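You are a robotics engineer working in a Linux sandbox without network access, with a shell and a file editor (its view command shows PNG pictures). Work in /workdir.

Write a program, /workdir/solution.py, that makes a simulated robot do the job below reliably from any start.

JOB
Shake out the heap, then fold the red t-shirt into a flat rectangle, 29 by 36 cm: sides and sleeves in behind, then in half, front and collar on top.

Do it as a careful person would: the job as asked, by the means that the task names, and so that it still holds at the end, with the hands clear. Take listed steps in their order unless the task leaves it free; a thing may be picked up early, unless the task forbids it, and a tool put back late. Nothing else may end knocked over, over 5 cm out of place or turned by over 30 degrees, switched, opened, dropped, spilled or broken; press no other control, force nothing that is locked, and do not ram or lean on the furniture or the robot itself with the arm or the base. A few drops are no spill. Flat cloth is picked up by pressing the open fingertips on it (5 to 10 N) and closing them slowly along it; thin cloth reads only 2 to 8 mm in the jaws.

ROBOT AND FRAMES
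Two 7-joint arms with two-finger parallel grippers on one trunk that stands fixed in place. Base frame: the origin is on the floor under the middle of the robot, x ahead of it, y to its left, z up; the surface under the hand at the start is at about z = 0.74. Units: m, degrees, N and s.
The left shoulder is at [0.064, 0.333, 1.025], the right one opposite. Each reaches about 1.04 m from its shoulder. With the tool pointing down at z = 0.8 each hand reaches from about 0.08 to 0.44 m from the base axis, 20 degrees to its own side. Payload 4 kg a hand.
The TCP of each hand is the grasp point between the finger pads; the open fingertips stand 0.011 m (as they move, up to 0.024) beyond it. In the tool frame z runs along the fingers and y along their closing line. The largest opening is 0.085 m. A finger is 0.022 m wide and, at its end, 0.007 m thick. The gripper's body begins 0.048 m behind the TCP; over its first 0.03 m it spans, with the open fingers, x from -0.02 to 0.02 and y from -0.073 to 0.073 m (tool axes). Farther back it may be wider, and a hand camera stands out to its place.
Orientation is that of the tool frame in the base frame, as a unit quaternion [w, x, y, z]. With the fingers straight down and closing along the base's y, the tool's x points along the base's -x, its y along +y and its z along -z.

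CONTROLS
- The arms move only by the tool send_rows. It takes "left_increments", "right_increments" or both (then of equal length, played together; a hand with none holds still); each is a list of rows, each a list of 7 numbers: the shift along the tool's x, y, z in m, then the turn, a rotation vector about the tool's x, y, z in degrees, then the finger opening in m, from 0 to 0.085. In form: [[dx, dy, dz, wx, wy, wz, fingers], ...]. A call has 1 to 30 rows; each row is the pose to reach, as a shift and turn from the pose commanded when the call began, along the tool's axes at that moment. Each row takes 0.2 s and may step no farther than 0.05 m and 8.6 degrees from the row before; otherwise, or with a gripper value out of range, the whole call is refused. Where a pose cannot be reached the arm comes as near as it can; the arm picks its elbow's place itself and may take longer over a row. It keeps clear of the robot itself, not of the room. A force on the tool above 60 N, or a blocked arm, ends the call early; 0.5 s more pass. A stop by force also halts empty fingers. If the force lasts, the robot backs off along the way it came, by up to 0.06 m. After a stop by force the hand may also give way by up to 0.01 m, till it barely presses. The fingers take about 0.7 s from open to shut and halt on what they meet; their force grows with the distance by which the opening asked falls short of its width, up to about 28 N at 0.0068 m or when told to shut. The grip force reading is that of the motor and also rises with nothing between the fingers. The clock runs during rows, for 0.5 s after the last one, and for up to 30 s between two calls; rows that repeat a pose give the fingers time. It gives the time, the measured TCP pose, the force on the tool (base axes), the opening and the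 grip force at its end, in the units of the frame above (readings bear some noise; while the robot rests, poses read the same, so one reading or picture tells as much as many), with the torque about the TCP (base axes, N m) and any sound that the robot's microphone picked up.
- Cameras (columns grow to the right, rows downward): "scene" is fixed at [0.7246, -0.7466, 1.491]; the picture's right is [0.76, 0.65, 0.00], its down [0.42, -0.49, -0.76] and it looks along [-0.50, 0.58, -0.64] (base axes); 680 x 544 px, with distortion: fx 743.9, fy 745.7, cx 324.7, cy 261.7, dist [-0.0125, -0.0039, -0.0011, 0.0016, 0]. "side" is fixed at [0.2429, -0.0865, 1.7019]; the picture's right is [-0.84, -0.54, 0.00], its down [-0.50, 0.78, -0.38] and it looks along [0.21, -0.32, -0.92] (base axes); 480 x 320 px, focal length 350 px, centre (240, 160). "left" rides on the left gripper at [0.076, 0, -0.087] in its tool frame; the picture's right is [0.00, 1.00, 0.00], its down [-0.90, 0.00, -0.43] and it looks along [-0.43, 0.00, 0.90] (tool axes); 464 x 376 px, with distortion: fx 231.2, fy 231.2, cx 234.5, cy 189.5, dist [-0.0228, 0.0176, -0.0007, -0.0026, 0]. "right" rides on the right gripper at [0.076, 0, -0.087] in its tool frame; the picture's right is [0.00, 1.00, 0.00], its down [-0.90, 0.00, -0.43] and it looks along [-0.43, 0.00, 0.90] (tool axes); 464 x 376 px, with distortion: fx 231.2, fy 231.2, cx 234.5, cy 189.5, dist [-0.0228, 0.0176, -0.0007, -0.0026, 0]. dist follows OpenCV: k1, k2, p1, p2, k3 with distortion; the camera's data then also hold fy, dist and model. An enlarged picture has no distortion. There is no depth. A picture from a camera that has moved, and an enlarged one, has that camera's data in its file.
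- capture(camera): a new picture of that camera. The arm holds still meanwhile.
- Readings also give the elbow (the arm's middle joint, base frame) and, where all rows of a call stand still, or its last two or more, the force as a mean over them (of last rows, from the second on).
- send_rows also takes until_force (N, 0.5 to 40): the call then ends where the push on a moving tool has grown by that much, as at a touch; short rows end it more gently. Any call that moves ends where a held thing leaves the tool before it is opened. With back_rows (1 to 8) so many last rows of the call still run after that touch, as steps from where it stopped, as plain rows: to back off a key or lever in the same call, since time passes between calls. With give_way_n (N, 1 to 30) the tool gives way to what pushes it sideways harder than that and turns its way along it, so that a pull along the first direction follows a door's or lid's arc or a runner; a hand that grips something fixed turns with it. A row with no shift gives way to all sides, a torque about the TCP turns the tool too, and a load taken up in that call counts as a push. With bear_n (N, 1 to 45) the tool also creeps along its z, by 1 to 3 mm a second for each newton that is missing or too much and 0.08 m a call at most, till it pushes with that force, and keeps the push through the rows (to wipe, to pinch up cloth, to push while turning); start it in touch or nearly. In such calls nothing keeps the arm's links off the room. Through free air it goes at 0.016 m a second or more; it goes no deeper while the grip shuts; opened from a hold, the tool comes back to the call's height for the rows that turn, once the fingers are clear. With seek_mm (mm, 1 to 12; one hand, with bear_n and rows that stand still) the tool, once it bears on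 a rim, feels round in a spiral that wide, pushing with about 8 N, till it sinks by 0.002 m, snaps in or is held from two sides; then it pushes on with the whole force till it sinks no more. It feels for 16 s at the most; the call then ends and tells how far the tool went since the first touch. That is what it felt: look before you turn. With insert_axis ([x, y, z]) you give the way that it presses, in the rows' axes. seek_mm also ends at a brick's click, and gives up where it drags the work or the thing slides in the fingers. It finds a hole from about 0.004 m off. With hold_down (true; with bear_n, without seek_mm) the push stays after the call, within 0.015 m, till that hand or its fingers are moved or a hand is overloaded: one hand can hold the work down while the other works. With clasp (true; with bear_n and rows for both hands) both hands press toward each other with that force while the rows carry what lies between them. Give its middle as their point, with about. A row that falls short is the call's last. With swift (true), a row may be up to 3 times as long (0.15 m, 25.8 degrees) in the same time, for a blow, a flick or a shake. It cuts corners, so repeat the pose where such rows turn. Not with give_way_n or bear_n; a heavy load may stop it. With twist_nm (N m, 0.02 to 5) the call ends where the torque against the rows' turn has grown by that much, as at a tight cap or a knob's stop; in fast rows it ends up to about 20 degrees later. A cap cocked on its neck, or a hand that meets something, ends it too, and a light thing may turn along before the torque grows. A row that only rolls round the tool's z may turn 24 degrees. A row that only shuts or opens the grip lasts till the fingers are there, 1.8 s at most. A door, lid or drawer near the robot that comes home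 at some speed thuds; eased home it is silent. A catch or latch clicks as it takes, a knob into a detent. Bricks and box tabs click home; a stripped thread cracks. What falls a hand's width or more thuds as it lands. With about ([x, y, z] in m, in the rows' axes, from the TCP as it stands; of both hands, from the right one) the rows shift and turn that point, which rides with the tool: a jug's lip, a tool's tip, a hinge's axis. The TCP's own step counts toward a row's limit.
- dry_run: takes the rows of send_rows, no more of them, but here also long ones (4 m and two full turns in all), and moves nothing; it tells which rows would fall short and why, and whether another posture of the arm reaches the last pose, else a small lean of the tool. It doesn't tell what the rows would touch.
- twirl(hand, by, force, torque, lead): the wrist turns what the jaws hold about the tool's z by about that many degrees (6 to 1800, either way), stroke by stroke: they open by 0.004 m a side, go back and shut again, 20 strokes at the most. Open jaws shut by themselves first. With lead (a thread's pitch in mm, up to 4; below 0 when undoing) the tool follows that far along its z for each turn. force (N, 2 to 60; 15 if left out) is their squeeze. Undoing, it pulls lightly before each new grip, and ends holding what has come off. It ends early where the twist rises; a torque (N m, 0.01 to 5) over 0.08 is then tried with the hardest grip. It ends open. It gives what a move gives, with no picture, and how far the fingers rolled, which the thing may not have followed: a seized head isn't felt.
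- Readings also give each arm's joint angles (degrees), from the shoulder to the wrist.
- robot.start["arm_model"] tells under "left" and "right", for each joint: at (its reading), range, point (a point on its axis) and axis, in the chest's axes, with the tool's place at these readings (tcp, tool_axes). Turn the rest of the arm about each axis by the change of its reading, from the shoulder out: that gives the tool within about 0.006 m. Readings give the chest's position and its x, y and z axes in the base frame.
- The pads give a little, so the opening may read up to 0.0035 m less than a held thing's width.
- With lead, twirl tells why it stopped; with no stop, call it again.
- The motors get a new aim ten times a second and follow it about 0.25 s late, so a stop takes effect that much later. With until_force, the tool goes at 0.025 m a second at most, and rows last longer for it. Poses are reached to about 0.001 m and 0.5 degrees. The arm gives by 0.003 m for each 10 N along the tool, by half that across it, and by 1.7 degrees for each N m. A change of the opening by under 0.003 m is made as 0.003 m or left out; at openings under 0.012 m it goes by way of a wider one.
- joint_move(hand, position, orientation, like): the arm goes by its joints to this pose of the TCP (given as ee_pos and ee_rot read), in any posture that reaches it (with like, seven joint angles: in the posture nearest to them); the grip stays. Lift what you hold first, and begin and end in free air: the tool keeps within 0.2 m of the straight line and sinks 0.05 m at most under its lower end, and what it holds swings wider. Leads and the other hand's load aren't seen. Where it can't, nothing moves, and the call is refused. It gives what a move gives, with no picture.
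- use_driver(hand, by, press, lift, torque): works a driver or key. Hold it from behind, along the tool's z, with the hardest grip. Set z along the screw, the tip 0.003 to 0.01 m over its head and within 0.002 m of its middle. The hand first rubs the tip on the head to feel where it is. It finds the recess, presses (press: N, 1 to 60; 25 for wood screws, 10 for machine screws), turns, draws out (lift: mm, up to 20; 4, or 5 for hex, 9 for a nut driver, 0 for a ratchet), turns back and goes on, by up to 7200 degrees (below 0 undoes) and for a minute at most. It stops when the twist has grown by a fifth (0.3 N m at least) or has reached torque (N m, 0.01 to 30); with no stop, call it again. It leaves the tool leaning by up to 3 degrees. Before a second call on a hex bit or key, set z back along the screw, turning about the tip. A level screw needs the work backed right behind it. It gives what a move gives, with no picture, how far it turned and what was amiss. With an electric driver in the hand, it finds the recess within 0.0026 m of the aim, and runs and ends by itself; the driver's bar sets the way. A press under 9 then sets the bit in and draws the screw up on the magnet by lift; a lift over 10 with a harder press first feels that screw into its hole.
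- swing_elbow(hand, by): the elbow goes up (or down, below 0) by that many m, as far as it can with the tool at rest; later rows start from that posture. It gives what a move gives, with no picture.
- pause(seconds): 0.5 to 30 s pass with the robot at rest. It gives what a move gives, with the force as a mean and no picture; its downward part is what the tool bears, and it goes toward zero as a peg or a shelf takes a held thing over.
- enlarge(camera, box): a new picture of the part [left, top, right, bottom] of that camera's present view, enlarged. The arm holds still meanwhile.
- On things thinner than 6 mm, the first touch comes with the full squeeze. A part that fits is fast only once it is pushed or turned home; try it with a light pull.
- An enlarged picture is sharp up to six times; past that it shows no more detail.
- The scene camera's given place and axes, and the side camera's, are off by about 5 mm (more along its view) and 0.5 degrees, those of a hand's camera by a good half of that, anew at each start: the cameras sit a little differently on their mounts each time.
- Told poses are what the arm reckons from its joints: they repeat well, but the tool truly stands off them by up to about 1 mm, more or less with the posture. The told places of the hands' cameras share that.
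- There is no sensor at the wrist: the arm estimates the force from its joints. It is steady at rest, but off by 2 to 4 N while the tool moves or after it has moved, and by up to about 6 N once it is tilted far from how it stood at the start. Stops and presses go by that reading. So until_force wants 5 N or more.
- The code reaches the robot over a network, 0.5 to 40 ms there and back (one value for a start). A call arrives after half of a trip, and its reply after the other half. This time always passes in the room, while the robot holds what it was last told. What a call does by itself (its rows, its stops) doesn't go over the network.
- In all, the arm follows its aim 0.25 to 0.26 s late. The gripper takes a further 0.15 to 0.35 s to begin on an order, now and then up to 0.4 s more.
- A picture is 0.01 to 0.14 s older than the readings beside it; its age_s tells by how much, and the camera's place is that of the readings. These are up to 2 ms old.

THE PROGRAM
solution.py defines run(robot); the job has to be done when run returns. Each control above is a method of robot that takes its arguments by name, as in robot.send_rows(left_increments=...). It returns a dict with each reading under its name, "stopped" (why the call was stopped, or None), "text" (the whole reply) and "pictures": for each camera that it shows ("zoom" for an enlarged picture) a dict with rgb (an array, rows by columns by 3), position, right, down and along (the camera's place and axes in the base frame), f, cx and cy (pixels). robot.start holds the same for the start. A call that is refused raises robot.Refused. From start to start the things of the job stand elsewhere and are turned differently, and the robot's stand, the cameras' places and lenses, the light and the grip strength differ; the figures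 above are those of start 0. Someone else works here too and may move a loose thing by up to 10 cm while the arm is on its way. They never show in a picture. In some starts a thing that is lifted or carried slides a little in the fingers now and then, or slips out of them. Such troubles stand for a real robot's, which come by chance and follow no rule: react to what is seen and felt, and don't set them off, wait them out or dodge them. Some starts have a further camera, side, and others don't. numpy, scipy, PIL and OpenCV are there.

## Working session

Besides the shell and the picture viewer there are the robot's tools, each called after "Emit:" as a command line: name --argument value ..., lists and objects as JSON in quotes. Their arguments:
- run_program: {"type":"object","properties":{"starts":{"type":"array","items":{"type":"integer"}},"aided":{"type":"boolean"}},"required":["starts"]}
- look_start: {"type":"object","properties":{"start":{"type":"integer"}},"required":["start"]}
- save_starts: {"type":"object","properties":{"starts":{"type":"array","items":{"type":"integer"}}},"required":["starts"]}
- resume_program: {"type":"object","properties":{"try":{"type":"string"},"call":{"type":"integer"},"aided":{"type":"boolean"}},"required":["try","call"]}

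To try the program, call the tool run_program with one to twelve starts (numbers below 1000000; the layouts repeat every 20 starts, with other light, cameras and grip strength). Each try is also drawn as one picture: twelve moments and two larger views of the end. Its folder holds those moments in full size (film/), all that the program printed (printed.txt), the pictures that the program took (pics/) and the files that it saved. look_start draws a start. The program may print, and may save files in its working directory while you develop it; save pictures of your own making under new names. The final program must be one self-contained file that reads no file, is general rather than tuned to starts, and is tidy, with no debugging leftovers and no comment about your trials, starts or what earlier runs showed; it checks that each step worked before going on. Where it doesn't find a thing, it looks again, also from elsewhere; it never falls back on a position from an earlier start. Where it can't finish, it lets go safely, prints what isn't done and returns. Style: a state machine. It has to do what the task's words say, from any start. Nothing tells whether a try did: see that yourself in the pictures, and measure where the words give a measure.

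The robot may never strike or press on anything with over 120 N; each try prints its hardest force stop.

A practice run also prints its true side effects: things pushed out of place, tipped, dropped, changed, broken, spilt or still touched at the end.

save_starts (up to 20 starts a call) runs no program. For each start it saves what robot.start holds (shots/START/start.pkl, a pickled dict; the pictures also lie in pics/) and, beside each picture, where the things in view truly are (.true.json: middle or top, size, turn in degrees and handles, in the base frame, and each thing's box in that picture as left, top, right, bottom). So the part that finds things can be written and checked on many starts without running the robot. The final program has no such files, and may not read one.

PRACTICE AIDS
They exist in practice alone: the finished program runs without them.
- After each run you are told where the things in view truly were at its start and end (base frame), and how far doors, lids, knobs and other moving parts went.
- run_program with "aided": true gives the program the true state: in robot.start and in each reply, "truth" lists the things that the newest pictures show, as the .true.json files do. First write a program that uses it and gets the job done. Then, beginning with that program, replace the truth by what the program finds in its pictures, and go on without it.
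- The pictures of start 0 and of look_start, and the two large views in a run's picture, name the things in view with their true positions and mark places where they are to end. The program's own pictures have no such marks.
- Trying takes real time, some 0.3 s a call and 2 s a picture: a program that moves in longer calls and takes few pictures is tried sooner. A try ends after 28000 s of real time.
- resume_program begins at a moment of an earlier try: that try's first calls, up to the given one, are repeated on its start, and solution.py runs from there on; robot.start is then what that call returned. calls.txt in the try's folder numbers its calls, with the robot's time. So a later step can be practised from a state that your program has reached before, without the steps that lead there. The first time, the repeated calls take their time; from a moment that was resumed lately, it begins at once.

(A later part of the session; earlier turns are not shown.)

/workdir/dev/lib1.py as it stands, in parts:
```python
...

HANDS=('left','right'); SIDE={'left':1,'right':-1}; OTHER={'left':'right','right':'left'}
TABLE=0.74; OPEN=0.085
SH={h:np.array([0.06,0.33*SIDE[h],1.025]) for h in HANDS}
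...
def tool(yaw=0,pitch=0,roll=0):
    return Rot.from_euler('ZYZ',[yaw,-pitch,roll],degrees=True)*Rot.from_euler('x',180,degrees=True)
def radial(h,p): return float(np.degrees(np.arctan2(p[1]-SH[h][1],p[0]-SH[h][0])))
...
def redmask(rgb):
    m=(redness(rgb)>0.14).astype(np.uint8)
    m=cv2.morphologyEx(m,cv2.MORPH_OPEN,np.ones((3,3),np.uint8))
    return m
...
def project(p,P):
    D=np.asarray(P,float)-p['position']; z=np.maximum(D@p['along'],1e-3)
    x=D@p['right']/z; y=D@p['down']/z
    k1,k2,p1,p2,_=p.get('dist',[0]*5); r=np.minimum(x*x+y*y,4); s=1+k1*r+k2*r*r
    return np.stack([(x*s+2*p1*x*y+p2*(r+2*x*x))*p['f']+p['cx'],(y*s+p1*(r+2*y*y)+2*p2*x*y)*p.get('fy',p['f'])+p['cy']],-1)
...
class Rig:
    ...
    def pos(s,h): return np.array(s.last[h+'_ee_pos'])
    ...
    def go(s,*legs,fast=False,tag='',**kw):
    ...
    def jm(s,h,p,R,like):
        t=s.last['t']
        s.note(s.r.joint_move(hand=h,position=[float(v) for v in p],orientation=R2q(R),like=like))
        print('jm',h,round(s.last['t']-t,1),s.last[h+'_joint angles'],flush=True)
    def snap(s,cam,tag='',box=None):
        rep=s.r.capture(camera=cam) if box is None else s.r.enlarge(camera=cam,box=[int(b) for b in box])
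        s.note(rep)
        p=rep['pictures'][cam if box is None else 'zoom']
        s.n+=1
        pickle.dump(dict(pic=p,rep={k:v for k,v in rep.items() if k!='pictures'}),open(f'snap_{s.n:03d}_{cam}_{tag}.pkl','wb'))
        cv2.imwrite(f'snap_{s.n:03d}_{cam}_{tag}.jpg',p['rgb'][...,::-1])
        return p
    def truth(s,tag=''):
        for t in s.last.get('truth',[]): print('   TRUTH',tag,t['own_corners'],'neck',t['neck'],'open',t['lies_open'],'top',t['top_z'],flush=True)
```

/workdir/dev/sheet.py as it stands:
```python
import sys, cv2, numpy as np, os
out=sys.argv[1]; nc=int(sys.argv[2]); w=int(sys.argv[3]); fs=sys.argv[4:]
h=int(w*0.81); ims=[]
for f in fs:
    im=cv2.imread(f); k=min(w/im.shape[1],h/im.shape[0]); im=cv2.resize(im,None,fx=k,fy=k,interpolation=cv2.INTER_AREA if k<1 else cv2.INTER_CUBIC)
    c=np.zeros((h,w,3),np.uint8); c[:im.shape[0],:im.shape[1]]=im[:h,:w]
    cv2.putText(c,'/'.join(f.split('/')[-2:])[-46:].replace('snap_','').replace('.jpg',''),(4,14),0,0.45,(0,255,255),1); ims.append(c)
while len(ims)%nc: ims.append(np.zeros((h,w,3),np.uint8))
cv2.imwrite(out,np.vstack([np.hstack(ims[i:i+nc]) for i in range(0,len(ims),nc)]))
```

View /workdir/view/a.jpg

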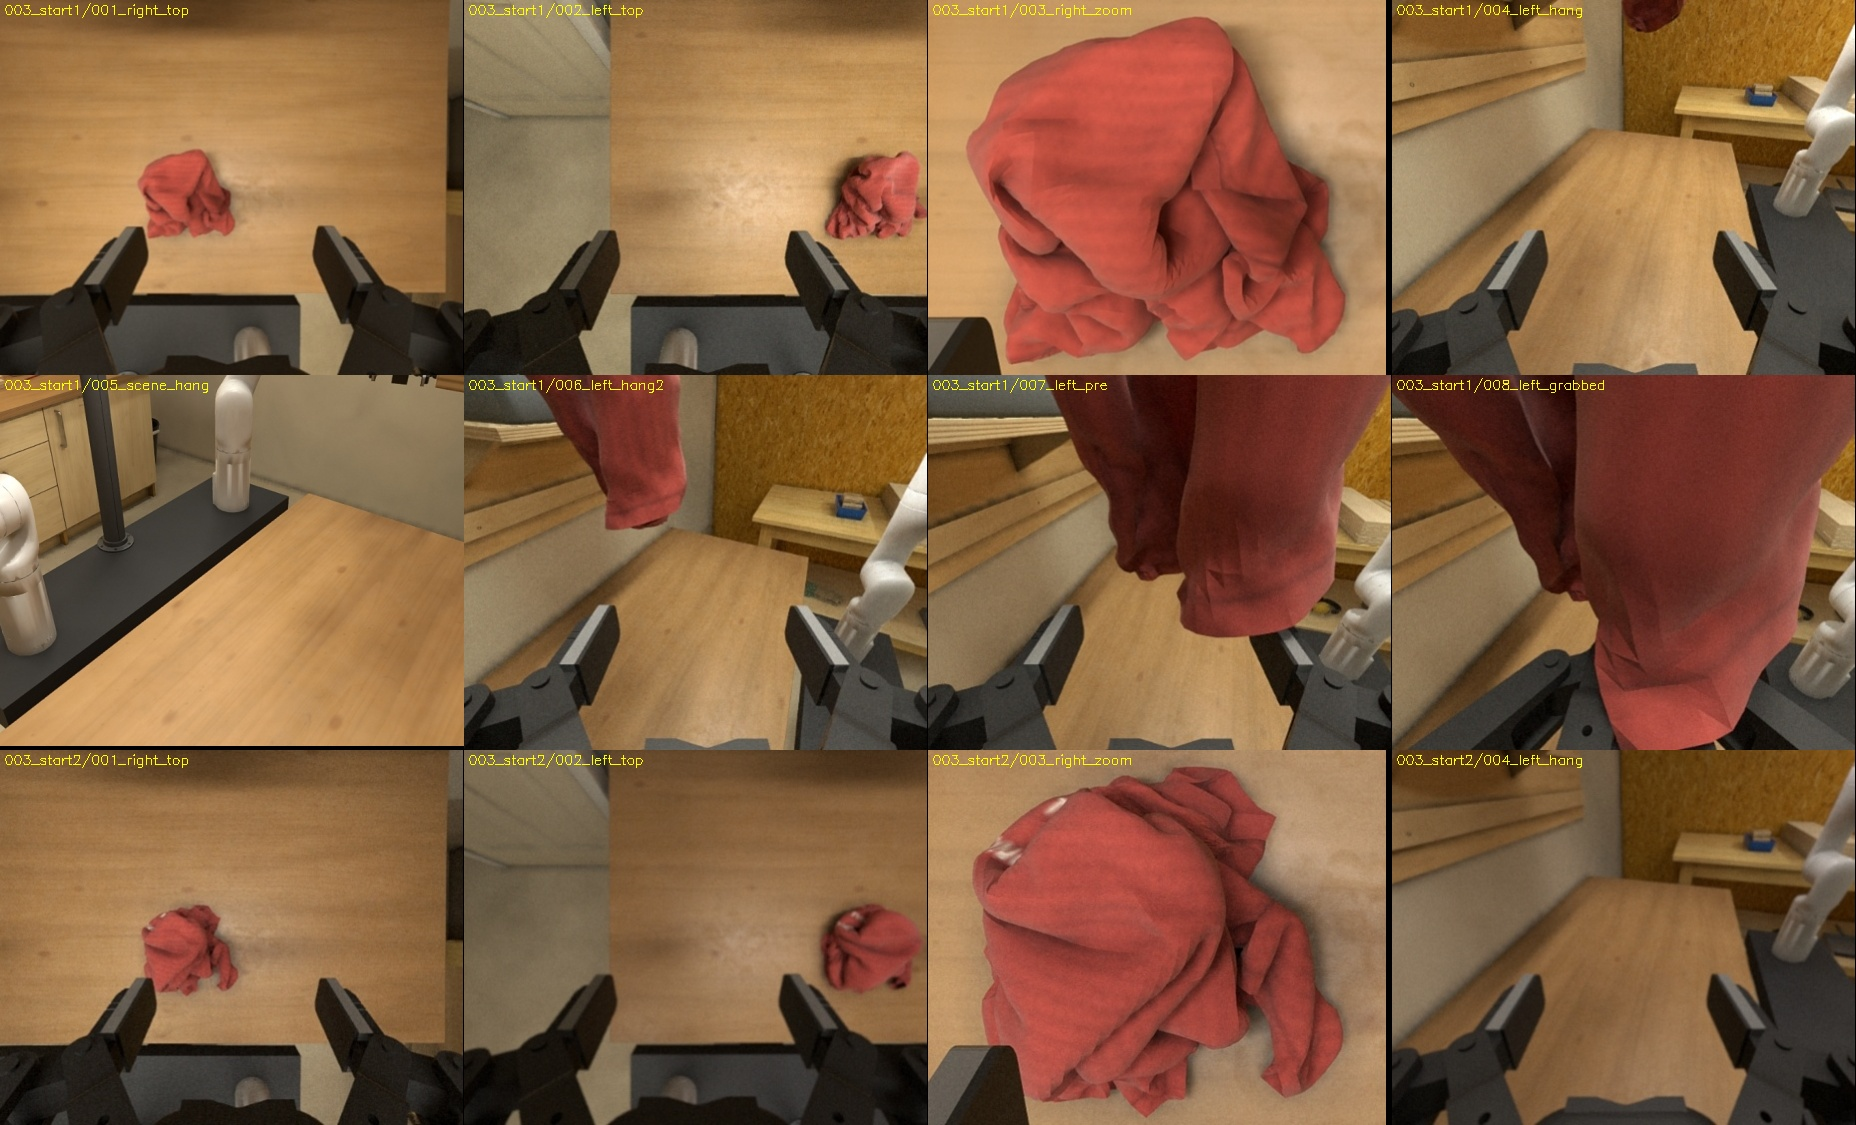

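```bash
cd /workdir; sed -i "s/for t in s.last.get('truth',\[\]): print/for t in [t for t in s.last.get('truth',[]) if 'own_corners' in t]: print/" dev/lib1.py
cat > dev/e3.py <<'E'
def run(robot):
    R=Rig(robot)
    for h in HANDS: R.jm(h,[0.50,0.30*SIDE[h],1.2],tool(0,25),[0,10,0,55,0,90,0])
    h='right'
    for z,pitch in ((1.65,90),(1.5,65),(1.3,45)):
        p=np.array([0.52,-0.15,z]); yaw=radial(h,p)
        R.go({h:[p,tool(yaw,pitch)]},fast=True,tag='to')
        for name,d,dp in (('vert',[0,0,-0.1],0),('vertwrist',[0,0,-0.11],-18),('y',[0,0.12,0],0),('x',[-0.1,0,0],0)):
            q=p+d
            legs=[{h:[q,tool(radial(h,q),pitch+dp)],'step':0.15,'turn':25},{h:[p,tool(yaw,pitch)],'step':0.15,'turn':25}]*3
            R.go(*legs,fast=True,tag=name)
        legs=[{h:[p,tool(yaw,pitch,24)],'step':0.15,'turn':25},{h:[p,tool(yaw,pitch)],'step':0.15,'turn':25}]*3
        R.go(*legs,fast=True,tag='roll')
    R.go({h:[None,None,0.0]},tag='shut')
    R.go({h:[None,None,0.04]},tag='open40')
    R.go({h:[None,None,0.0],'rows':5},tag='shut5')
    R.go({h:[None,None,OPEN]},tag='open')
    R.go({h:[[0.5,-0.4,1.2],tool(0,25)]},fast=True,tag='back')
    R.go({'left':[[0.55,0.2,1.3],tool(-20,0)]},fast=True,tag='back')
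    R.snap('left','a')
    R.go({'left':[[0.45,0.1,1.45],tool(-130,85)]},fast=True,tag='back')
    R.snap('left','b')
    R.go({'left':[[0.50,0.3,1.2],tool(0,25)]},fast=True,tag='back')
    R.go({h:[[0.4,-0.6,0.80],tool(-30,0),0.05]},fast=True,tag='low')
    R.go({h:[[0.4,-0.6,0.77],None]},tag='low')
    R.go({h:[[0.4,-0.6,0.745],None]},tag='touch',until_force=6)
    R.go({h:[None,None,0.0]},tag='bear shut',bear_n=7)
    R.go({h:[[0.4,-0.6,0.80],None,0.05]},tag='up')
    R.go({h:[[0.4,-0.6,0.765],None]},tag='low')
    R.go({'rows':3,h:[]},tag='bear',bear_n=7)
    for o in (0.04,0.03,0.02,0.01,0.0): R.go({h:[None,None,o]},tag='bear shut',bear_n=7)
    R.go({h:[[0.4,-0.6,0.80],None,0.085]},tag='up')
    R.go({h:[[0.4,-0.6,0.765],None]},tag='low')
    R.go({h:[[0.4,-0.6,0.735],None]},tag='touch',until_force=6)
    print(R.last['text'])
E
cat dev/lib1.py dev/e3.py > solution.py
```

```text
(no output)
```

Emit:
run_program --starts '[3]'

```text
start 3: the program ran to its end; ended at 101 s after 45 calls; force stops 0; side effects: none; picture: runs/004_start3/film.png
truly, at the start (base frame, m): red work t-shirt middle [0.454, -0.166, 0.79], its own corners (two of the hem, then the upper outer ends) [[0.363, -0.124, 0.742], [0.395, -0.145, 0.742], [0.36, -0.253, 0.76], [0.372, -0.211, 0.743]], the middle of its top edge [0.511, -0.164, 0.829], 11% lying open
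truly, at the end (base frame, m): red work t-shirt middle [0.454, -0.166, 0.79], its own corners (two of the hem, then the upper outer ends) [[0.363, -0.124, 0.742], [0.395, -0.145, 0.742], [0.36, -0.253, 0.76], [0.372, -0.211, 0.743]], the middle of its top edge [0.511, -0.164, 0.829], 11% lying open
8, 0, 35, 9]
[low] rows 1 sim 0.7 real 1 t 90.1 | r [0.3994, -0.6002, 0.7649] F[-2.0, -1.4, -0.4] o0.05 q[-38, 40, 0, 109, 0, 31, 9]
[bear] rows 3 sim 1.1 real 1 t 91.2 | r [0.3996, -0.6003, 0.7608] F[-2.8, -0.7, 9.9] o0.0507 q[-38, 41, 0, 109, 0, 30, 9]
[bear shut] rows 1 sim 1.3 real 2 t 92.5 | r [0.4001, -0.6016, 0.7626] F[-1.8, -1.2, 7.9] o0.0374 q[-38, 41, 0, 109, 0, 30, 9]
STOPPED  stopped in row 1 (right hand): the held thing left the tool; the commanded pose is now the measured one
[bear shut] rows 1 sim 1.1 real 1 t 93.6 | r [0.4004, -0.602, 0.7636] F[0.4, -0.7, 0.4] o0.0285 q[-39, 41, 0, 109, 0, 31, 9]
[bear shut] rows 1 sim 1.1 real 1 t 94.7 | r [0.4004, -0.6022, 0.764] F[-0.6, -1.1, 4.4] o0.02 q[-39, 41, 0, 108, 0, 31, 9]
[bear shut] rows 1 sim 1.1 real 2 t 95.8 | r [0.4008, -0.6027, 0.7641] F[-0.4, -0.9, 6.5] o0.0104 q[-39, 41, 0, 108, 0, 31, 9]
[bear shut] rows 1 sim 1.3 real 2 t 97.1 | r [0.401, -0.6025, 0.7637] F[0.3, -0.9, 7.4] o0.0 q[-39, 41, 0, 109, 0, 30, 9]
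[up] rows 1 sim 1.3 real 1 t 98.4 | r [0.3987, -0.5999, 0.7969] F[0.8, 0.4, 1.4] o0.0851 q[-38, 36, 0, 108, 0, 35, 9]
[low] rows 1 sim 0.7 real 1 t 99.1 | r [0.4009, -0.6001, 0.7649] F[1.9, -0.4, 0.3] o0.0851 q[-38, 40, 0, 109, 0, 30, 9]
STOPPED  stopped in row 1 (right hand): the force on the tool changed by as much as was asked; the commanded pose now lies on the row's line, as far along as the tool got
[touch] rows 1 sim 1.4 real 2 t 100.5 | r [0.3999, -0.5994, 0.7506] F[0.7, -0.5, 1.6] o0.0851 q[-38, 42, 0, 109, -1, 28, 9]
   short right 0.016 0.0 [ 0.4   -0.6    0.735]
t: 100.5
left_ee_pos: [0.4998, 0.2996, 1.1998]
left_ee_rot: [0.001, 0.977, 0.001, 0.215]
left_force: [2.0, -0.2, -1.2]
left_ft_torque: [-0.05, 0.23, -0.13]
left_opening: 0.0851
left_gripper_force: 0.0
left_joint angles: [-66.2, 18.5, -97.1, 82.2, 30.2, 77.7, -28.6]
left_elbow: [0.1, 0.4511, 1.4259]
right_ee_pos: [0.3999, -0.5994, 0.7506]
right_ee_rot: [0.001, 0.966, -0.26, 0.002]
right_force: [0.7, -0.5, 1.6]
right_ft_torque: [0.0, 0.15, 0.12]
right_opening: 0.0851
right_gripper_force: 0.4
right_joint angles: [-38.3, 42.2, 0.4, 109.3, -0.6, 28.3, 9.0]
right_elbow: [0.278, -0.5099, 1.3359]
right joints allow a turn about the tool's z of: [240.0, -230.0]
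chest position: [0.0002, -0.0, 1.0247]
chest axes: [[1.0, 0.0, 0.0], [0.0, 1.0, 0.0], [0.0, 0.0, 1.0]]
stopped in row 1 (right hand): the force on the tool changed by as much as was asked; the commanded pose now lies on the row's line, as far along as the tool got
```

```bash
cd /workdir; d=$(ls -d runs/*start3 | tail -1); cut -c1-150 $d/printed.txt; python3 dev/sheet.py view/a.jpg 2 600 $d/*.jpg
```

```text
jm left 7.9 [-4.2, 0.2, -9.6, 83.4, 2.5, 71.7, -5.4]
jm right 7.5 [-6.2, 0.3, -11.7, 83.3, 2.7, 71.8, -6.0]
[to] rows 6 sim 1.8 real 3 t 17.2 | r [0.5168, -0.1505, 1.6503] F[-1.6, -1.0, -1.3] o0.0851 q[2, -7, -14, 55, -9, 43, 5]
[vert] rows 6 sim 3.4 real 5 t 20.6 | r [0.5212, -0.1505, 1.6492] F[-0.2, -1.9, -1.2] o0.0851 q[2, -7, -13, 56, -11, 40, 6]
[vertwrist] rows 6 sim 2.2 real 3 t 22.8 | r [0.5199, -0.1496, 1.6499] F[-0.8, -3.0, 2.2] o0.0851 q[2, -7, -13, 55, -10, 42, 6]
[y] rows 6 sim 2.4 real 2 t 25.2 | r [0.5198, -0.1501, 1.6507] F[-1.6, -1.3, 0.3] o0.0851 q[0, -7, -15, 56, -10, 41, 6]
[x] rows 6 sim 3.4 real 3 t 28.6 | r [0.5207, -0.15, 1.6502] F[-0.9, -1.9, -0.3] o0.0851 q[-4, -7, -18, 55, -12, 42, 7]
[roll] rows 6 sim 3.4 real 4 t 32.0 | r [0.5191, -0.1504, 1.6502] F[-2.2, 0.1, 0.4] o0.0851 q[-3, -7, -17, 55, -10, 42, 6]
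[to] rows 2 sim 1.6 real 2 t 33.6 | r [0.5195, -0.1484, 1.5012] F[0.2, 0.7, 1.0] o0.0851 q[-2, -5, -19, 58, -6, 62, 4]
[vert] rows 6 sim 4.2 real 5 t 37.8 | r [0.5202, -0.151, 1.4984] F[-1.3, -1.5, 2.0] o0.0851 q[-2, -5, -18, 59, -6, 62, 3]
[vertwrist] rows 6 sim 1.8 real 2 t 39.6 | r [0.5221, -0.1508, 1.4981] F[-0.8, -0.5, 0.9] o0.0851 q[-1, -5, -18, 58, -5, 62, 3]
[y] rows 6 sim 2.2 real 3 t 41.8 | r [0.5182, -0.1501, 1.5022] F[-1.7, -0.8, 0.1] o0.0851 q[-2, -6, -18, 59, -7, 61, 4]
[x] rows 6 sim 2.6 real 3 t 44.4 | r [0.5197, -0.1496, 1.4996] F[0.4, 0.6, 0.8] o0.0851 q[-9, -5, -24, 58, -8, 62, 5]
[roll] rows 6 sim 3.0 real 3 t 47.4 | r [0.5205, -0.1497, 1.5] F[-2.6, -0.4, 0.7] o0.0851 q[-10, -6, -25, 59, -8, 61, 4]
[to] rows 3 sim 1.3 real 1 t 48.7 | r [0.5188, -0.1499, 1.2998] F[0.4, 0.4, -0.7] o0.0851 q[-8, -4, -26, 80, -4, 59, 3]
[vert] rows 6 sim 2.7 real 2 t 51.4 | r [0.5203, -0.1501, 1.3012] F[-2.2, 0.1, -0.2] o0.0851 q[-6, -4, -24, 80, -4, 59, 4]
[vertwrist] rows 6 sim 2.4 real 2 t 53.8 | r [0.521, -0.1498, 1.2976] F[-2.0, 0.8, -0.5] o0.0851 q[-6, -4, -24, 80, -4, 58, 3]
[y] rows 6 sim 2.7 real 2 t 56.5 | r [0.5197, -0.1497, 1.3007] F[-2.2, 0.0, 0.7] o0.0851 q[-6, -4, -24, 80, -4, 59, 4]
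[x] rows 6 sim 2.6 real 2 t 59.1 | r [0.5204, -0.1496, 1.3002] F[-1.9, 0.0, 1.5] o0.0851 q[-14, -4, -31, 79, -6, 59, 5]
[roll] rows 6 sim 3.0 real 3 t 62.1 | r [0.5198, -0.1501, 1.3006] F[-1.2, 1.7, 0.9] o0.0851 q[-15, -4, -32, 79, -5, 59, 4]
[shut] rows 1 sim 2.5 real 2 t 64.6 | r [0.5194, -0.151, 1.3008] F[-1.3, 1.4, 0.3] o0.0 q[-15, -4, -32, 80, -5, 59, 4]
[open40] rows 1 sim 1.5 real 2 t 66.1 | r [0.5194, -0.1509, 1.3009] F[-1.4, 1.7, 0.4] o0.04 q[-15, -4, -32, 80, -5, 59, 4]
[shut5] rows 5 sim 2.1 real 3 t 68.2 | r [0.5194, -0.1509, 1.3009] F[-1.3, 1.5, 0.3] o0.0 q[-15, -4, -32, 80, -5, 59, 4]
[open] rows 1 sim 1.8 real 1 t 70.0 | r [0.5194, -0.1509, 1.3009] F[-1.4, 1.6, 0.4] o0.0847 q[-15, -4, -32, 80, -5, 59, 4]
[back] rows 3 sim 1.8 real 3 t 71.8 | r [0.4999, -0.3987, 1.2002] F[-1.0, 1.2, 3.2] o0.0847 q[-26, 1, -13, 83, -6, 72, 13]
[back] rows 3 sim 2.2 real 3 t 74.0 | l [0.5358, 0.2268, 1.2713] F[3.7, 0.1, -0.1] o0.0851 q[13, 27, 1, 28, 1, 118, 3]
   short left 0.042 8.8 [0.55 0.2  1.3 ]
[back] rows 9 sim 4.7 real 5 t 78.7 | l [0.451, 0.1042, 1.4439] F[-3.4, -1.0, -0.5] o0.0851 q[-3, 55, -130, 8, 18, 118, 46]
   short left 0.007 3.7 [0.45 0.1  1.45]
[back] rows 9 sim 2.9 real 3 t 81.6 | l [0.4998, 0.3004, 1.1991] F[1.0, -1.2, 0.8] o0.0851 q[-66, 18, -97, 82, 30, 78, -29]
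[low] rows 6 sim 2.5 real 2 t 84.1 | r [0.4002, -0.5999, 0.8002] F[-0.2, 0.9, 1.3] o0.05 q[-39, 36, 0, 108, 0, 36, 9]
[low] rows 1 sim 1.5 real 1 t 85.6 | r [0.3991, -0.6016, 0.7688] F[-0.3, -1.1, 1.5] o0.05 q[-39, 40, 0, 108, 0, 32, 9]
STOPPED  stopped in row 1 (right hand): the force on the tool changed by as much as was asked; the commanded pose now lies on the row's line, as far a
[touch] rows 1 sim 1.3 real 1 t 86.9 | r [0.3993, -0.6002, 0.7607] F[-1.1, 0.9, 2.5] o0.05 q[-39, 41, 0, 109, 0, 30, 9]
   short right 0.016 0.1 [ 0.4   -0.6    0.745]
[bear shut] rows 1 sim 1.3 real 1 t 88.2 | r [0.4001, -0.6006, 0.7638] F[-0.9, 0.3, 6.8] o0.0 q[-39, 41, 0, 109, 0, 30, 9]
[up] rows 1 sim 1.2 real 1 t 89.4 | r [0.3991, -0.5998, 0.7977] F[0.0, -2.3, 1.3] o0.05 q[-39, 36, 0, 108, 0, 35, 9]
[low] rows 1 sim 0.7 real 1 t 90.1 | r [0.3994, -0.6002, 0.7649] F[-2.0, -1.4, -0.4] o0.05 q[-38, 40, 0, 109, 0, 31, 9]
[bear] rows 3 sim 1.1 real 1 t 91.2 | r [0.3996, -0.6003, 0.7608] F[-2.8, -0.7, 9.9] o0.0507 q[-38, 41, 0, 109, 0, 30, 9]
[bear shut] rows 1 sim 1.3 real 2 t 92.5 | r [0.4001, -0.6016, 0.7626] F[-1.8, -1.2, 7.9] o0.0374 q[-38, 41, 0, 109, 0, 30, 9]
STOPPED  stopped in row 1 (right hand): the held thing left the tool; the commanded pose is now the measured one
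[bear shut] rows 1 sim 1.1 real 1 t 93.6 | r [0.4004, -0.602, 0.7636] F[0.4, -0.7, 0.4] o0.0285 q[-39, 41, 0, 109, 0, 31, 9]
[bear shut] rows 1 sim 1.1 real 1 t 94.7 | r [0.4004, -0.6022, 0.764] F[-0.6, -1.1, 4.4] o0.02 q[-39, 41, 0, 108, 0, 31, 9]
[bear shut] rows 1 sim 1.1 real 2 t 95.8 | r [0.4008, -0.6027, 0.7641] F[-0.4, -0.9, 6.5] o0.0104 q[-39, 41, 0, 108, 0, 31, 9]
[bear shut] rows 1 sim 1.3 real 2 t 97.1 | r [0.401, -0.6025, 0.7637] F[0.3, -0.9, 7.4] o0.0 q[-39, 41, 0, 109, 0, 30, 9]
[up] rows 1 sim 1.3 real 1 t 98.4 | r [0.3987, -0.5999, 0.7969] F[0.8, 0.4, 1.4] o0.0851 q[-38, 36, 0, 108, 0, 35, 9]
[low] rows 1 sim 0.7 real 1 t 99.1 | r [0.4009, -0.6001, 0.7649] F[1.9, -0.4, 0.3] o0.0851 q[-38, 40, 0, 109, 0, 30, 9]
STOPPED  stopped in row 1 (right hand): the force on the tool changed by as much as was asked; the commanded pose now lies on the row's line, as far a
[touch] rows 1 sim 1.4 real 2 t 100.5 | r [0.3999, -0.5994, 0.7506] F[0.7, -0.5, 1.6] o0.0851 q[-38, 42, 0, 109, -1, 28, 9]
   short right 0.016 0.0 [ 0.4   -0.6    0.735]
t: 100.5
left_ee_pos: [0.4998, 0.2996, 1.1998]
left_ee_rot: [0.001, 0.977, 0.001, 0.215]
left_force: [2.0, -0.2, -1.2]
left_ft_torque: [-0.05, 0.23, -0.13]
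left_opening: 0.0851
left_gripper_force: 0.0
left_joint angles: [-66.2, 18.5, -97.1, 82.2, 30.2, 77.7, -28.6]
left_elbow: [0.1, 0.4511, 1.4259]
right_ee_pos: [0.3999, -0.5994, 0.7506]
right_ee_rot: [0.001, 0.966, -0.26, 0.002]
right_force: [0.7, -0.5, 1.6]
right_ft_torque: [0.0, 0.15, 0.12]
right_opening: 0.0851
right_gripper_force: 0.4
right_joint angles: [-38.3, 42.2, 0.4, 109.3, -0.6, 28.3, 9.0]
right_elbow: [0.278, -0.5099, 1.3359]
right joints allow a turn about the tool's z of: [240.0, -230.0]
chest position: [0.0002, -0.0, 1.0247]
chest axes: [[1.0, 0.0, 0.0], [0.0, 1.0, 0.0], [0.0, 0.0, 1.0]]
stopped in row 1 (right hand): the force on the tool changed by as much as was asked; the commanded pose now lies on the row's line, as far along as t
```

View /workdir/view/a.jpg

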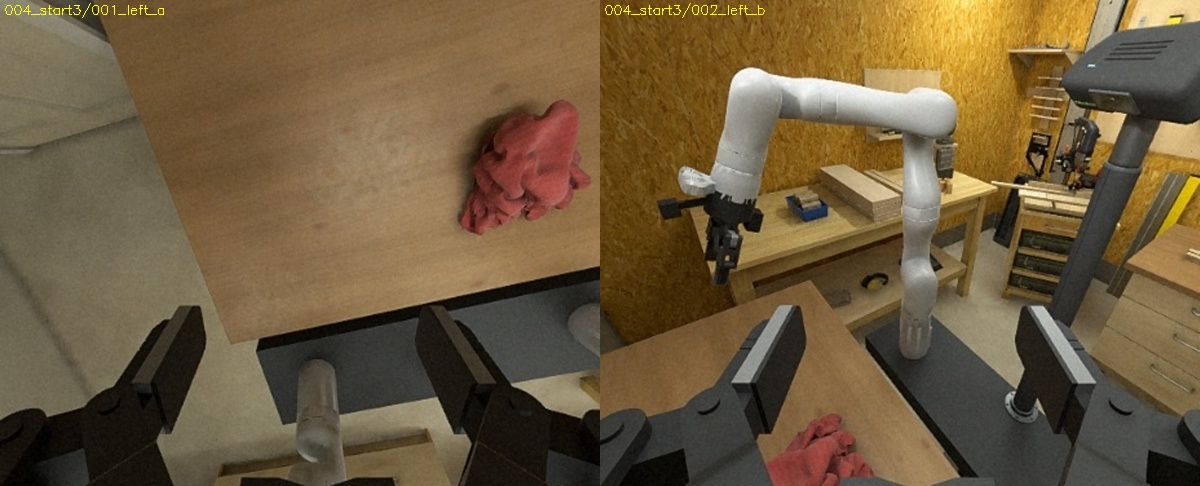

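```bash
cd /workdir; python3 - <<'E'
s=open('dev/lib1.py').read()
s=s.replace("HANDS=('left'","LOG=open('log.txt','w') if os.path.exists('solution.py') and 'runs' in os.getcwd() else sys.stdout\n_print=print\ndef print(*a,**k): _print(*a,file=LOG,flush=True)\nnp.set_printoptions(precision=3,suppress=True)\nHANDS=('left'",1)
s+='''
def planar(h,p,pitch):
    r=np.hypot(*(np.array(p[:2])-SH[h][:2])); t=np.radians(pitch)
    w=np.array([r-0.31*np.sin(t),p[2]-1.025+0.31*np.cos(t)]); d=np.linalg.norm(w); a,b=0.421,0.314
    j4=np.pi-np.arccos(np.clip((a*a+b*b-d*d)/(2*a*b),-1,1)); j2=np.arctan2(*w)-np.arcsin(np.clip(b*np.sin(j4)/d,-1,1))
    return d,180-pitch-np.degrees(j2+j4)
def easy_pitch(h,p,want=0):
    best=None
    for pitch in sorted(range(-40,121,2),key=lambda v:abs(v-want)):
        d,j6=planar(h,p,pitch); bad=max(0,d-0.70)+max(0,0.27-d)+max(0,abs(j6)-108)/300
        if best is None or bad<best[0]: best=(bad,pitch)
    return best[1]
def easy(h,p,want=0,roll=0): return tool(radial(h,p),easy_pitch(h,p,want),roll)
RES=0.002; X1,Y1=1.06,0.66; NX,NY=480,860
def cell2xy(uv): uv=np.asarray(uv,float); return np.stack([X1-uv[...,1]*RES,Y1-uv[...,0]*RES],-1)
def xy2cell(p): p=np.asarray(p,float); return np.stack([(Y1-p[...,1])/RES,(X1-p[...,0])/RES],-1)
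GRID=cell2xy(np.stack(np.meshgrid(np.arange(NY),np.arange(NX)),-1))
def free_px(p):
    m=np.ones(p['rgb'].shape[:2],np.uint8)
    for sx in(1,-1):
        poly=np.array([[70,25],[112,25],[150,80],[250,100],[250,200],[0,200],[0,125],[92,125],[70,70]])*[sx,1]+[p['cx'],p['cy']]
        cv2.fillPoly(m,[poly.astype(np.int32)],0)
    return m
def mosaic(pics,z=0.748):
    P=np.dstack([GRID,np.full((NX,NY),z)]); out=np.zeros((NX,NY,3),np.uint8); best=np.zeros((NX,NY))
    for p in pics:
        uv=project(p,P).astype(np.float32)
        im=cv2.remap(p['rgb'],uv[...,0],uv[...,1],cv2.INTER_CUBIC)
        ok=cv2.remap(free_px(p),uv[...,0],uv[...,1],cv2.INTER_NEAREST)>0
        D=P-p['position']; w=ok*(D@p['along']>0.05)*(-D[...,2]/np.linalg.norm(D,axis=2))
        k=w>best; out[k]=im[k]; best[k]=w[k]
    return out,best>0
def outline(m):
    cs,_=cv2.findContours(m,cv2.RETR_EXTERNAL,cv2.CHAIN_APPROX_NONE)
    c=max(cs,key=cv2.contourArea); f=np.zeros_like(m); cv2.fillPoly(f,[c],1)
    return cell2xy(c[:,0]),f
'''
open('dev/lib2.py','w').write(s)
E
cat > dev/e4.py <<'E'
LOOK={'left':np.array([0.36,0.17,1.38]),'right':np.array([0.36,-0.25,1.38])}
def lookpose(h): return [LOOK[h],tool(radial(h,LOOK[h])*0.5,32),OPEN]
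def save_top(R,im,tag,marks=()):
    im=im[...,::-1].copy()
    for t in R.last.get('truth',[]):
        if 'own_corners' in t:
            for n,c in zip('HhSsN',t['own_corners']+[t['neck']]):
                u,v=xy2cell(c[:2]).astype(int); cv2.circle(im,(u,v),3,(255,255,0),-1); cv2.putText(im,n,(u+4,v),0,0.6,(255,255,0),2)
    for m in marks:
        u,v=xy2cell(m[:2]).astype(int); cv2.drawMarker(im,(u,v),(0,255,0),0,14,2)
    cv2.imwrite(f'top_{R.n:03d}_{tag}.jpg',im)
def top(R,hs,tag):
    im,seen=mosaic([R.snap(h,tag) for h in hs]); R.truth(tag)
    c,f=outline(redmask(im)); print('area',f.sum()*RES*RES)
    return im,c,f
def grip_rot(h,p,close):
    yaw=radial(h,p); pitch=easy_pitch(h,[p[0],p[1],0.76])
    d=(close-90-yaw+90)%180-90
    if pitch==0: return tool(yaw+d,0)
    return tool(yaw+np.clip(d,-25,25),pitch*1.1)
def pinch(R,jobs,o=0.05):
    rot={h:grip_rot(h,p,c) for h,(p,c) in jobs.items()}
    tip={h:np.array([p[0],p[1],TABLE+0.008])-rot[h].apply([0,0,0.021]) for h,(p,c) in jobs.items()}
    R.go({h:[tip[h]+[0,0,0.13],rot[h],o] for h in jobs},{**{h:[tip[h]+[0,0,0.004]] for h in jobs},'rows':3},fast=True,tag='down')
    R.go({**{h:[] for h in jobs},'rows':2},*[{h:[None,None,o*k] for h in jobs} for k in (0.75,0.5,0.25,0,0)],bear_n=7,tag='pinch')
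    if any(R.last[h+'_opening']>0.02 for h in jobs): R.go({h:[None,None,0.0] for h in jobs},tag='reshut')
def shake(R,hs,n=4):
    a={h:[R.pos(h),R.rot(h)] for h in hs}; b={}
    for h in hs:
        p,Q=a[h]; z=Q.apply([0,0,1]); ax=np.cross(z,[0,0,-1.]); dR=Rot.from_rotvec(ax/np.linalg.norm(ax)*np.radians(20))
        b[h]=[p+0.31*(dR.apply(z)-z),dR*Q]
    R.go(*[{**b,'step':0.15,'turn':25},{**a,'step':0.15,'turn':25}]*n,fast=True,tag='shake')
def rope(R,h):
    g=OTHER[h]; s=SIDE[h]
    p0=R.pos(h); a=np.array([0.47,0.5*p0[1]-0.05*s,1.2]); b=np.array([0.47,-0.08-0.08*s,1.68]) 
    away=np.array([0.36,-0.08-0.47*s,1.3])
    R.go({h:[a,easy(h,a,20)],g:[away,tool(s*15,32),OPEN]},{h:[b,easy(h,b,90)]},fast=True,tag='hang')
    shake(R,[h]); R.truth('hang')
    c=np.array([0.47,-0.08+0.05*s,1.25]); d=np.array([0.47,-0.08+0.46*s,0.80])
    lk=np.array([0.36,-0.08-0.22*s,1.3])
    R.go({h:[c,easy(h,c,30)]},{h:[d,easy(h,d)],g:[lk,tool(radial(g,lk)*0.5,30)]},fast=True,tag='rope')
    im,c,f=top(R,[g],'rope')
    dist=np.linalg.norm(c-R.pos(h)[:2],axis=1); tip=c[np.argmax(dist)]
    P=GRID[f>0]; near=P[np.linalg.norm(P-tip,axis=1)<0.05].mean(0); u=(near-tip)/np.linalg.norm(near-tip)
    q=tip+0.022*u; print('L',dist.max())
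    save_top(R,im,'rope',[q])
    pinch(R,{g:(q,np.degrees(np.arctan2(u[1],u[0]))+90)})
    return np.linalg.norm(R.pos(h)-R.pos(g))
def lay(R,W,drop):
    d=W/2
    def at(x,z,want): 
        o={}
        for h in HANDS:
            p=np.array([x,-0.04+d*SIDE[h],z]); o[h]=[p,easy(h,p,want)]
        return o
    zt=min(1.6,TABLE+drop+0.1)
    R.go(at(0.47,1.0,10),at(0.47,zt,70),fast=True,tag='lift2')
    shake(R,HANDS); R.truth('hang2'); R.snap('scene','hang2')
    R.go(at(0.30,zt-0.03,60),at(0.33,TABLE+drop*0.8,45),at(0.62,TABLE+drop*0.35,35),at(0.87,0.785,40),fast=True,tag='lay')
    R.go({h:[None,None,0.05] for h in HANDS},tag='open')
    R.go({h:[R.pos(h)+[-0.05,0,0.12]] for h in HANDS},{h:lookpose(h) for h in HANDS},fast=True,tag='look')
def run(robot):
    R=Rig(robot); rng=np.random.default_rng(int(robot.start['left_ee_pos'][2]*1e4))
    for h in HANDS: R.jm(h,[0.50,0.30*SIDE[h],1.2],tool(0,25),[0,10,0,55,0,90,0])
    R.go({h:lookpose(h) for h in HANDS},fast=True,tag='look')
    im,c,f=top(R,HANDS,'heap'); mid=GRID[f>0].mean(0)
    a=rng.uniform(0,2*np.pi); w=np.array([np.cos(a),np.sin(a)])
    tip=c[np.argmax((c-mid)@w)]; u=(mid-tip)/np.linalg.norm(mid-tip); q=tip+0.025*u
    save_top(R,im,'heap',[q])
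    h='right' if q[1]<mid[1] else 'left'
    pinch(R,{h:(q,np.degrees(np.arctan2(u[1],u[0]))+90)})
    for k in range(3):
        L=rope(R,h); print('span',L)
        if k==2 or (k==1 and L>0.75): break
        R.go({h:[None,None,0.06]},tag='release'); R.go({h:[R.pos(h)+[0,0,0.15]]},fast=True)
        h=OTHER[h]
    lay(R,L,0.55)
    im,c,f=top(R,HANDS,'laid'); save_top(R,im,'laid')
    for h in HANDS:
        for b in ([100,20,290,174],[200,20,390,174],[140,120,330,274]): R.snap(h,'zoom',b)
    t=[t for t in R.last['truth'] if 'own_corners' in t][0]
    H=sorted(t['own_corners'][:2],key=lambda p:-p[1]); mid=GRID[f>0].mean(0); jobs={}
    for h,p in zip(HANDS,H):
        p=np.array(p[:2]); P=GRID[f>0]; u=P[np.linalg.norm(P-p,axis=1)<0.06].mean(0)-p; u/=np.linalg.norm(u)
        jobs[h]=(p+0.02*u,np.degrees(np.arctan2(u[1],u[0]))+90)
    pinch(R,jobs)
    lay(R,0.46,0.75)
    im,c,f=top(R,HANDS,'laid2'); save_top(R,im,'laid2')
    for h in HANDS:
        for b in ([100,20,290,174],[200,20,390,174],[140,120,330,274]): R.snap(h,'zoom',b)
E
cat dev/lib2.py dev/e4.py > solution.py; cat > /tmp/t.py <<'E'
exec(open('dev/lib2.py').read())
import glob
ps=[pickle.load(open(f,'rb'))['pic'] for f in sorted(glob.glob('runs/003_start2/*top.pkl'))]
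im,seen=mosaic(ps); c,f=outline(redmask(im)); print(f.sum()*RES*RES, im.mean(), seen.mean())
for p in ([0.47,-0.16,1.68],[0.87,-0.4,0.785],[0.3,-0.3,1.55],[0.33,-0.3,1.2],[0.25,-0.3,0.76],[0.47,-0.13,1.25]): print(p,easy_pitch('right',p,0))
E
python3 /tmp/t.py
```

```text
0.040428000000000006 71.14462209302326 0.6989292635658915
[0.47, -0.16, 1.68] 86
[0.87, -0.4, 0.785] 22
[0.3, -0.3, 1.55] 56
[0.33, -0.3, 1.2] 0
[0.25, -0.3, 0.76] -16
[0.47, -0.13, 1.25] 8
```

Emit:
run_program --starts '[0,1,2,3,4,5,6,7,10,11,15,19]' --aided true

```text
start 0: the program ran to its end; ended at 140 s after 59 calls; force stops 0; side effects: none; picture: runs/005_start0/film.png
truly, at the start (base frame, m): red work t-shirt middle [0.445, -0.25, 0.782], its own corners (two of the hem, then the upper outer ends) [[0.333, -0.259, 0.743], [0.462, -0.227, 0.741], [0.352, -0.373, 0.741], [0.373, -0.188, 0.741]], the middle of its top edge [0.571, -0.281, 0.743], 13% lying open
truly, at the end (base frame, m): red work t-shirt middle [0.567, 0.178, 0.765], its own corners (two of the hem, then the upper outer ends) [[0.88, 0.228, 0.788], [0.649, 0.275, 0.741], [0.331, 0.127, 0.741], [0.422, 0.246, 0.753]], the middle of its top edge [0.481, 0.07, 0.743], 24% lying open

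start 1: the program ran to its end; ended at 150 s after 59 calls; force stops 0; side effects: none; picture: runs/005_start1/film.png
truly, at the start (base frame, m): red work t-shirt middle [0.454, -0.166, 0.79], its own corners (two of the hem, then the upper outer ends) [[0.363, -0.125, 0.742], [0.395, -0.145, 0.742], [0.36, -0.254, 0.76], [0.372, -0.211, 0.743]], the middle of its top edge [0.511, -0.165, 0.829], 11% lying open
truly, at the end (base frame, m): red work t-shirt middle [0.584, -0.034, 0.75], its own corners (two of the hem, then the upper outer ends) [[0.891, 0.152, 0.756], [0.882, -0.232, 0.757], [0.405, -0.219, 0.758], [0.378, 0.212, 0.747]], the middle of its top edge [0.308, -0.07, 0.742], 71% lying open

start 2: the program ran to its end; ended at 134 s after 59 calls; force stops 0; side effects: none; picture: runs/005_start2/film.png
truly, at the start (base frame, m): red work t-shirt middle [0.445, -0.15, 0.782], its own corners (two of the hem, then the upper outer ends) [[0.333, -0.159, 0.743], [0.462, -0.127, 0.741], [0.352, -0.274, 0.741], [0.373, -0.088, 0.741]], the middle of its top edge [0.57, -0.181, 0.743], 13% lying open
truly, at the end (base frame, m): red work t-shirt middle [0.731, -0.093, 0.749], its own corners (two of the hem, then the upper outer ends) [[0.853, 0.197, 0.756], [0.725, 0.043, 0.741], [0.368, -0.187, 0.749], [0.795, -0.217, 0.76]], the middle of its top edge [0.662, -0.269, 0.752], 60% lying open

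start 3: the program ran to its end; ended at 142 s after 59 calls; force stops 0; side effects: none; picture: runs/005_start3/film.png
truly, at the start (base frame, m): red work t-shirt middle [0.454, -0.166, 0.79], its own corners (two of the hem, then the upper outer ends) [[0.363, -0.124, 0.742], [0.395, -0.145, 0.742], [0.36, -0.253, 0.76], [0.372, -0.211, 0.743]], the middle of its top edge [0.511, -0.164, 0.829], 11% lying open
truly, at the end (base frame, m): red work t-shirt middle [0.657, -0.009, 0.75], its own corners (two of the hem, then the upper outer ends) [[0.876, 0.126, 0.76], [0.888, -0.214, 0.751], [0.395, -0.222, 0.746], [0.59, 0.146, 0.741]], the middle of its top edge [0.398, 0.045, 0.742], 63% lying open

start 4: the program ran to its end; ended at 144 s after 59 calls; force stops 0; side effects: none; picture: runs/005_start4/film.png
truly, at the start (base frame, m): red work t-shirt middle [0.465, -0.19, 0.782], its own corners (two of the hem, then the upper outer ends) [[0.577, -0.181, 0.743], [0.448, -0.213, 0.741], [0.558, -0.066, 0.741], [0.537, -0.252, 0.741]], the middle of its top edge [0.34, -0.159, 0.743], 13% lying open
truly, at the end (base frame, m): red work t-shirt middle [0.643, 0.002, 0.749], its own corners (two of the hem, then the upper outer ends) [[0.886, -0.245, 0.747], [0.854, 0.193, 0.753], [0.478, 0.164, 0.758], [0.454, -0.228, 0.741]], the middle of its top edge [0.354, 0.052, 0.742], 65% lying open

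start 5: the program ran to its end; ended at 151 s after 59 calls; force stops 0; side effects: none; picture: runs/005_start5/film.png
truly, at the start (base frame, m): red work t-shirt middle [0.456, -0.174, 0.79], its own corners (two of the hem, then the upper outer ends) [[0.547, -0.215, 0.742], [0.515, -0.195, 0.742], [0.55, -0.086, 0.76], [0.538, -0.129, 0.743]], the middle of its top edge [0.399, -0.175, 0.829], 12% lying open
truly, at the end (base frame, m): red work t-shirt middle [0.685, -0.248, 0.763], its own corners (two of the hem, then the upper outer ends) [[0.658, -0.273, 0.79], [0.613, -0.181, 0.742], [0.504, -0.138, 0.741], [0.58, -0.251, 0.779]], the middle of its top edge [0.587, -0.282, 0.742], 22% lying open

start 6: the program ran to its end; ended at 152 s after 59 calls; force stops 0; side effects: none; picture: runs/005_start6/film.png
truly, at the start (base frame, m): red work t-shirt middle [0.445, -0.15, 0.782], its own corners (two of the hem, then the upper outer ends) [[0.333, -0.159, 0.743], [0.462, -0.127, 0.741], [0.352, -0.273, 0.741], [0.373, -0.088, 0.741]], the middle of its top edge [0.571, -0.181, 0.743], 13% lying open
truly, at the end (base frame, m): red work t-shirt middle [0.738, 0.068, 0.753], its own corners (two of the hem, then the upper outer ends) [[0.949, 0.167, 0.742], [0.852, -0.206, 0.753], [0.818, 0.215, 0.753], [0.485, 0.108, 0.743]], the middle of its top edge [0.632, 0.263, 0.742], 45% lying open

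start 7: the program ran to its end; ended at 148 s after 59 calls; force stops 0; side effects: none; picture: runs/005_start7/film.png
truly, at the start (base frame, m): red work t-shirt middle [0.445, -0.15, 0.782], its own corners (two of the hem, then the upper outer ends) [[0.333, -0.159, 0.743], [0.462, -0.127, 0.741], [0.352, -0.273, 0.741], [0.373, -0.088, 0.741]], the middle of its top edge [0.571, -0.181, 0.743], 13% lying open
truly, at the end (base frame, m): red work t-shirt middle [0.707, -0.086, 0.749], its own corners (two of the hem, then the upper outer ends) [[0.847, 0.192, 0.751], [0.659, 0.15, 0.746], [0.331, -0.143, 0.743], [0.798, -0.273, 0.763]], the middle of its top edge [0.635, -0.356, 0.749], 64% lying open

start 10: the program ran to its end; ended at 141 s after 59 calls; force stops 0; side effects: none; picture: runs/005_start10/film.png
truly, at the start (base frame, m): red work t-shirt middle [0.465, -0.189, 0.782], its own corners (two of the hem, then the upper outer ends) [[0.577, -0.18, 0.743], [0.448, -0.212, 0.741], [0.558, -0.066, 0.741], [0.537, -0.252, 0.741]], the middle of its top edge [0.34, -0.158, 0.743], 13% lying open
truly, at the end (base frame, m): red work t-shirt middle [0.818, -0.057, 0.763], its own corners (two of the hem, then the upper outer ends) [[0.869, -0.267, 0.754], [0.877, 0.135, 0.747], [0.877, 0.082, 0.742], [0.485, -0.095, 0.742]], the middle of its top edge [0.82, -0.162, 0.742], 27% lying open

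start 11: the program ran to its end; ended at 148 s after 59 calls; force stops 0; side effects: none; picture: runs/005_start11/film.png
truly, at the start (base frame, m): red work t-shirt middle [0.465, -0.189, 0.782], its own corners (two of the hem, then the upper outer ends) [[0.577, -0.18, 0.743], [0.448, -0.212, 0.741], [0.558, -0.066, 0.741], [0.537, -0.252, 0.741]], the middle of its top edge [0.34, -0.158, 0.743], 13% lying open
truly, at the end (base frame, m): red work t-shirt middle [0.349, -0.218, 0.773], its own corners (two of the hem, then the upper outer ends) [[0.41, -0.291, 0.749], [0.543, -0.288, 0.742], [0.333, -0.201, 0.75], [0.255, 0.001, 0.745]], the middle of its top edge [0.363, -0.264, 0.744], 20% lying open

start 15: the program ran to its end; ended at 123 s after 60 calls; force stops 0; side effects: none; picture: runs/005_start15/film.png
truly, at the start (base frame, m): red work t-shirt middle [0.456, -0.173, 0.79], its own corners (two of the hem, then the upper outer ends) [[0.547, -0.215, 0.742], [0.515, -0.195, 0.742], [0.55, -0.086, 0.76], [0.538, -0.129, 0.743]], the middle of its top edge [0.399, -0.175, 0.829], 12% lying open
truly, at the end (base frame, m): red work t-shirt middle [0.787, -0.014, 0.747], its own corners (two of the hem, then the upper outer ends) [[0.877, -0.342, 0.766], [0.689, -0.355, 0.742], [0.503, 0.162, 0.749], [0.71, 0.159, 0.741]], the middle of its top edge [0.854, 0.231, 0.746], 61% lying open

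start 19: the program ran to its end; ended at 141 s after 59 calls; force stops 0; side effects: none; picture: runs/005_start19/film.png
truly, at the start (base frame, m): red work t-shirt middle [0.456, -0.173, 0.79], its own corners (two of the hem, then the upper outer ends) [[0.547, -0.215, 0.742], [0.515, -0.195, 0.742], [0.55, -0.086, 0.76], [0.538, -0.129, 0.743]], the middle of its top edge [0.399, -0.175, 0.829], 12% lying open
truly, at the end (base frame, m): red work t-shirt middle [0.716, 0.02, 0.748], its own corners (two of the hem, then the upper outer ends) [[0.9, -0.297, 0.766], [0.515, -0.312, 0.742], [0.437, 0.212, 0.753], [0.752, 0.2, 0.748]], the middle of its top edge [0.743, 0.221, 0.755], 67% lying open
```

```bash
cd /workdir; for d in runs/005*; do echo $d $(stat -c %y $d/solution.py | cut -c12-19) $(stat -c %y $d/log.txt | cut -c12-19) $(grep -c STOPPED $d/log.txt) $(grep -c short $d/log.txt) $(grep span $d/log.txt | cut -c1-10); done
cat > dev/tops.py <<'E'
import sys, glob, cv2, numpy as np, re
pre=sys.argv[1]; w=int(sys.argv[2]); pat=sys.argv[3] if len(sys.argv)>3 else ''; sel=sys.argv[4:] 
ds=sorted(glob.glob(f'/workdir/runs/{pre}_start*'),key=lambda d:int(d.split('start')[-1]))
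if sel: ds=[d for d in ds if d.split('start')[-1] in sel]
rows=[]
for d in ds:
    r=[]
    for f in sorted(glob.glob(d+'/top_*.jpg')):
        if not re.search(pat,f.split('/')[-1]): continue
        im=cv2.imread(f)[10:470,60:730]; im=cv2.resize(im,(w,int(w*460/670)),interpolation=cv2.INTER_AREA)
        cv2.putText(im,d.split('start')[-1]+' '+f.split('/')[-1][4:-4],(3,14),0,0.5,(255,255,255),2); r.append(im)
    if r: rows.append(r)
n=max(map(len,rows)); per=max(1,2000//(n*w))
rows=[np.hstack(r+[np.zeros_like(r[0])]*(n-len(r))) for r in rows]
while len(rows)%per: rows.append(np.zeros_like(rows[0]))
cv2.imwrite('/workdir/view/a.jpg',np.vstack([np.hstack(rows[i:i+per]) for i in range(0,len(rows),per)]))
E
python3 dev/tops.py 005 480 laid
```

```text
runs/005_start0 19:29:20 20:07:53 1 2 span 0.589 span 0.580 span 0.541
runs/005_start1 19:29:28 20:08:53 0 7 span 0.495 span 0.454 span 0.628
runs/005_start10 19:30:53 20:11:12 0 4 span 0.393 span 0.476 span 0.552
runs/005_start11 19:31:01 20:08:56 3 7 span 0.336 span 0.625 span 0.529
runs/005_start15 19:31:03 19:59:33 0 2 span 0.438 span 0.511 span 0.540
runs/005_start19 19:31:03 20:08:56 0 0 span 0.470 span 0.553 span 0.530
runs/005_start2 19:29:21 20:04:51 0 0 span 0.573 span 0.617 span 0.615
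runs/005_start3 19:29:28 20:07:29 0 8 span 0.503 span 0.545 span 0.589
runs/005_start4 19:29:18 20:10:02 0 8 span 0.332 span 0.559 span 0.516
runs/005_start5 19:31:00 20:10:23 2 3 span 0.455 span 0.521 span 0.653
runs/005_start6 19:30:49 20:09:35 0 1 span 0.417 span 0.659 span 0.641
runs/005_start7 19:29:19 20:10:48 0 0 span 0.606 span 0.589 span 0.616
```

View /workdir/view/a.jpg

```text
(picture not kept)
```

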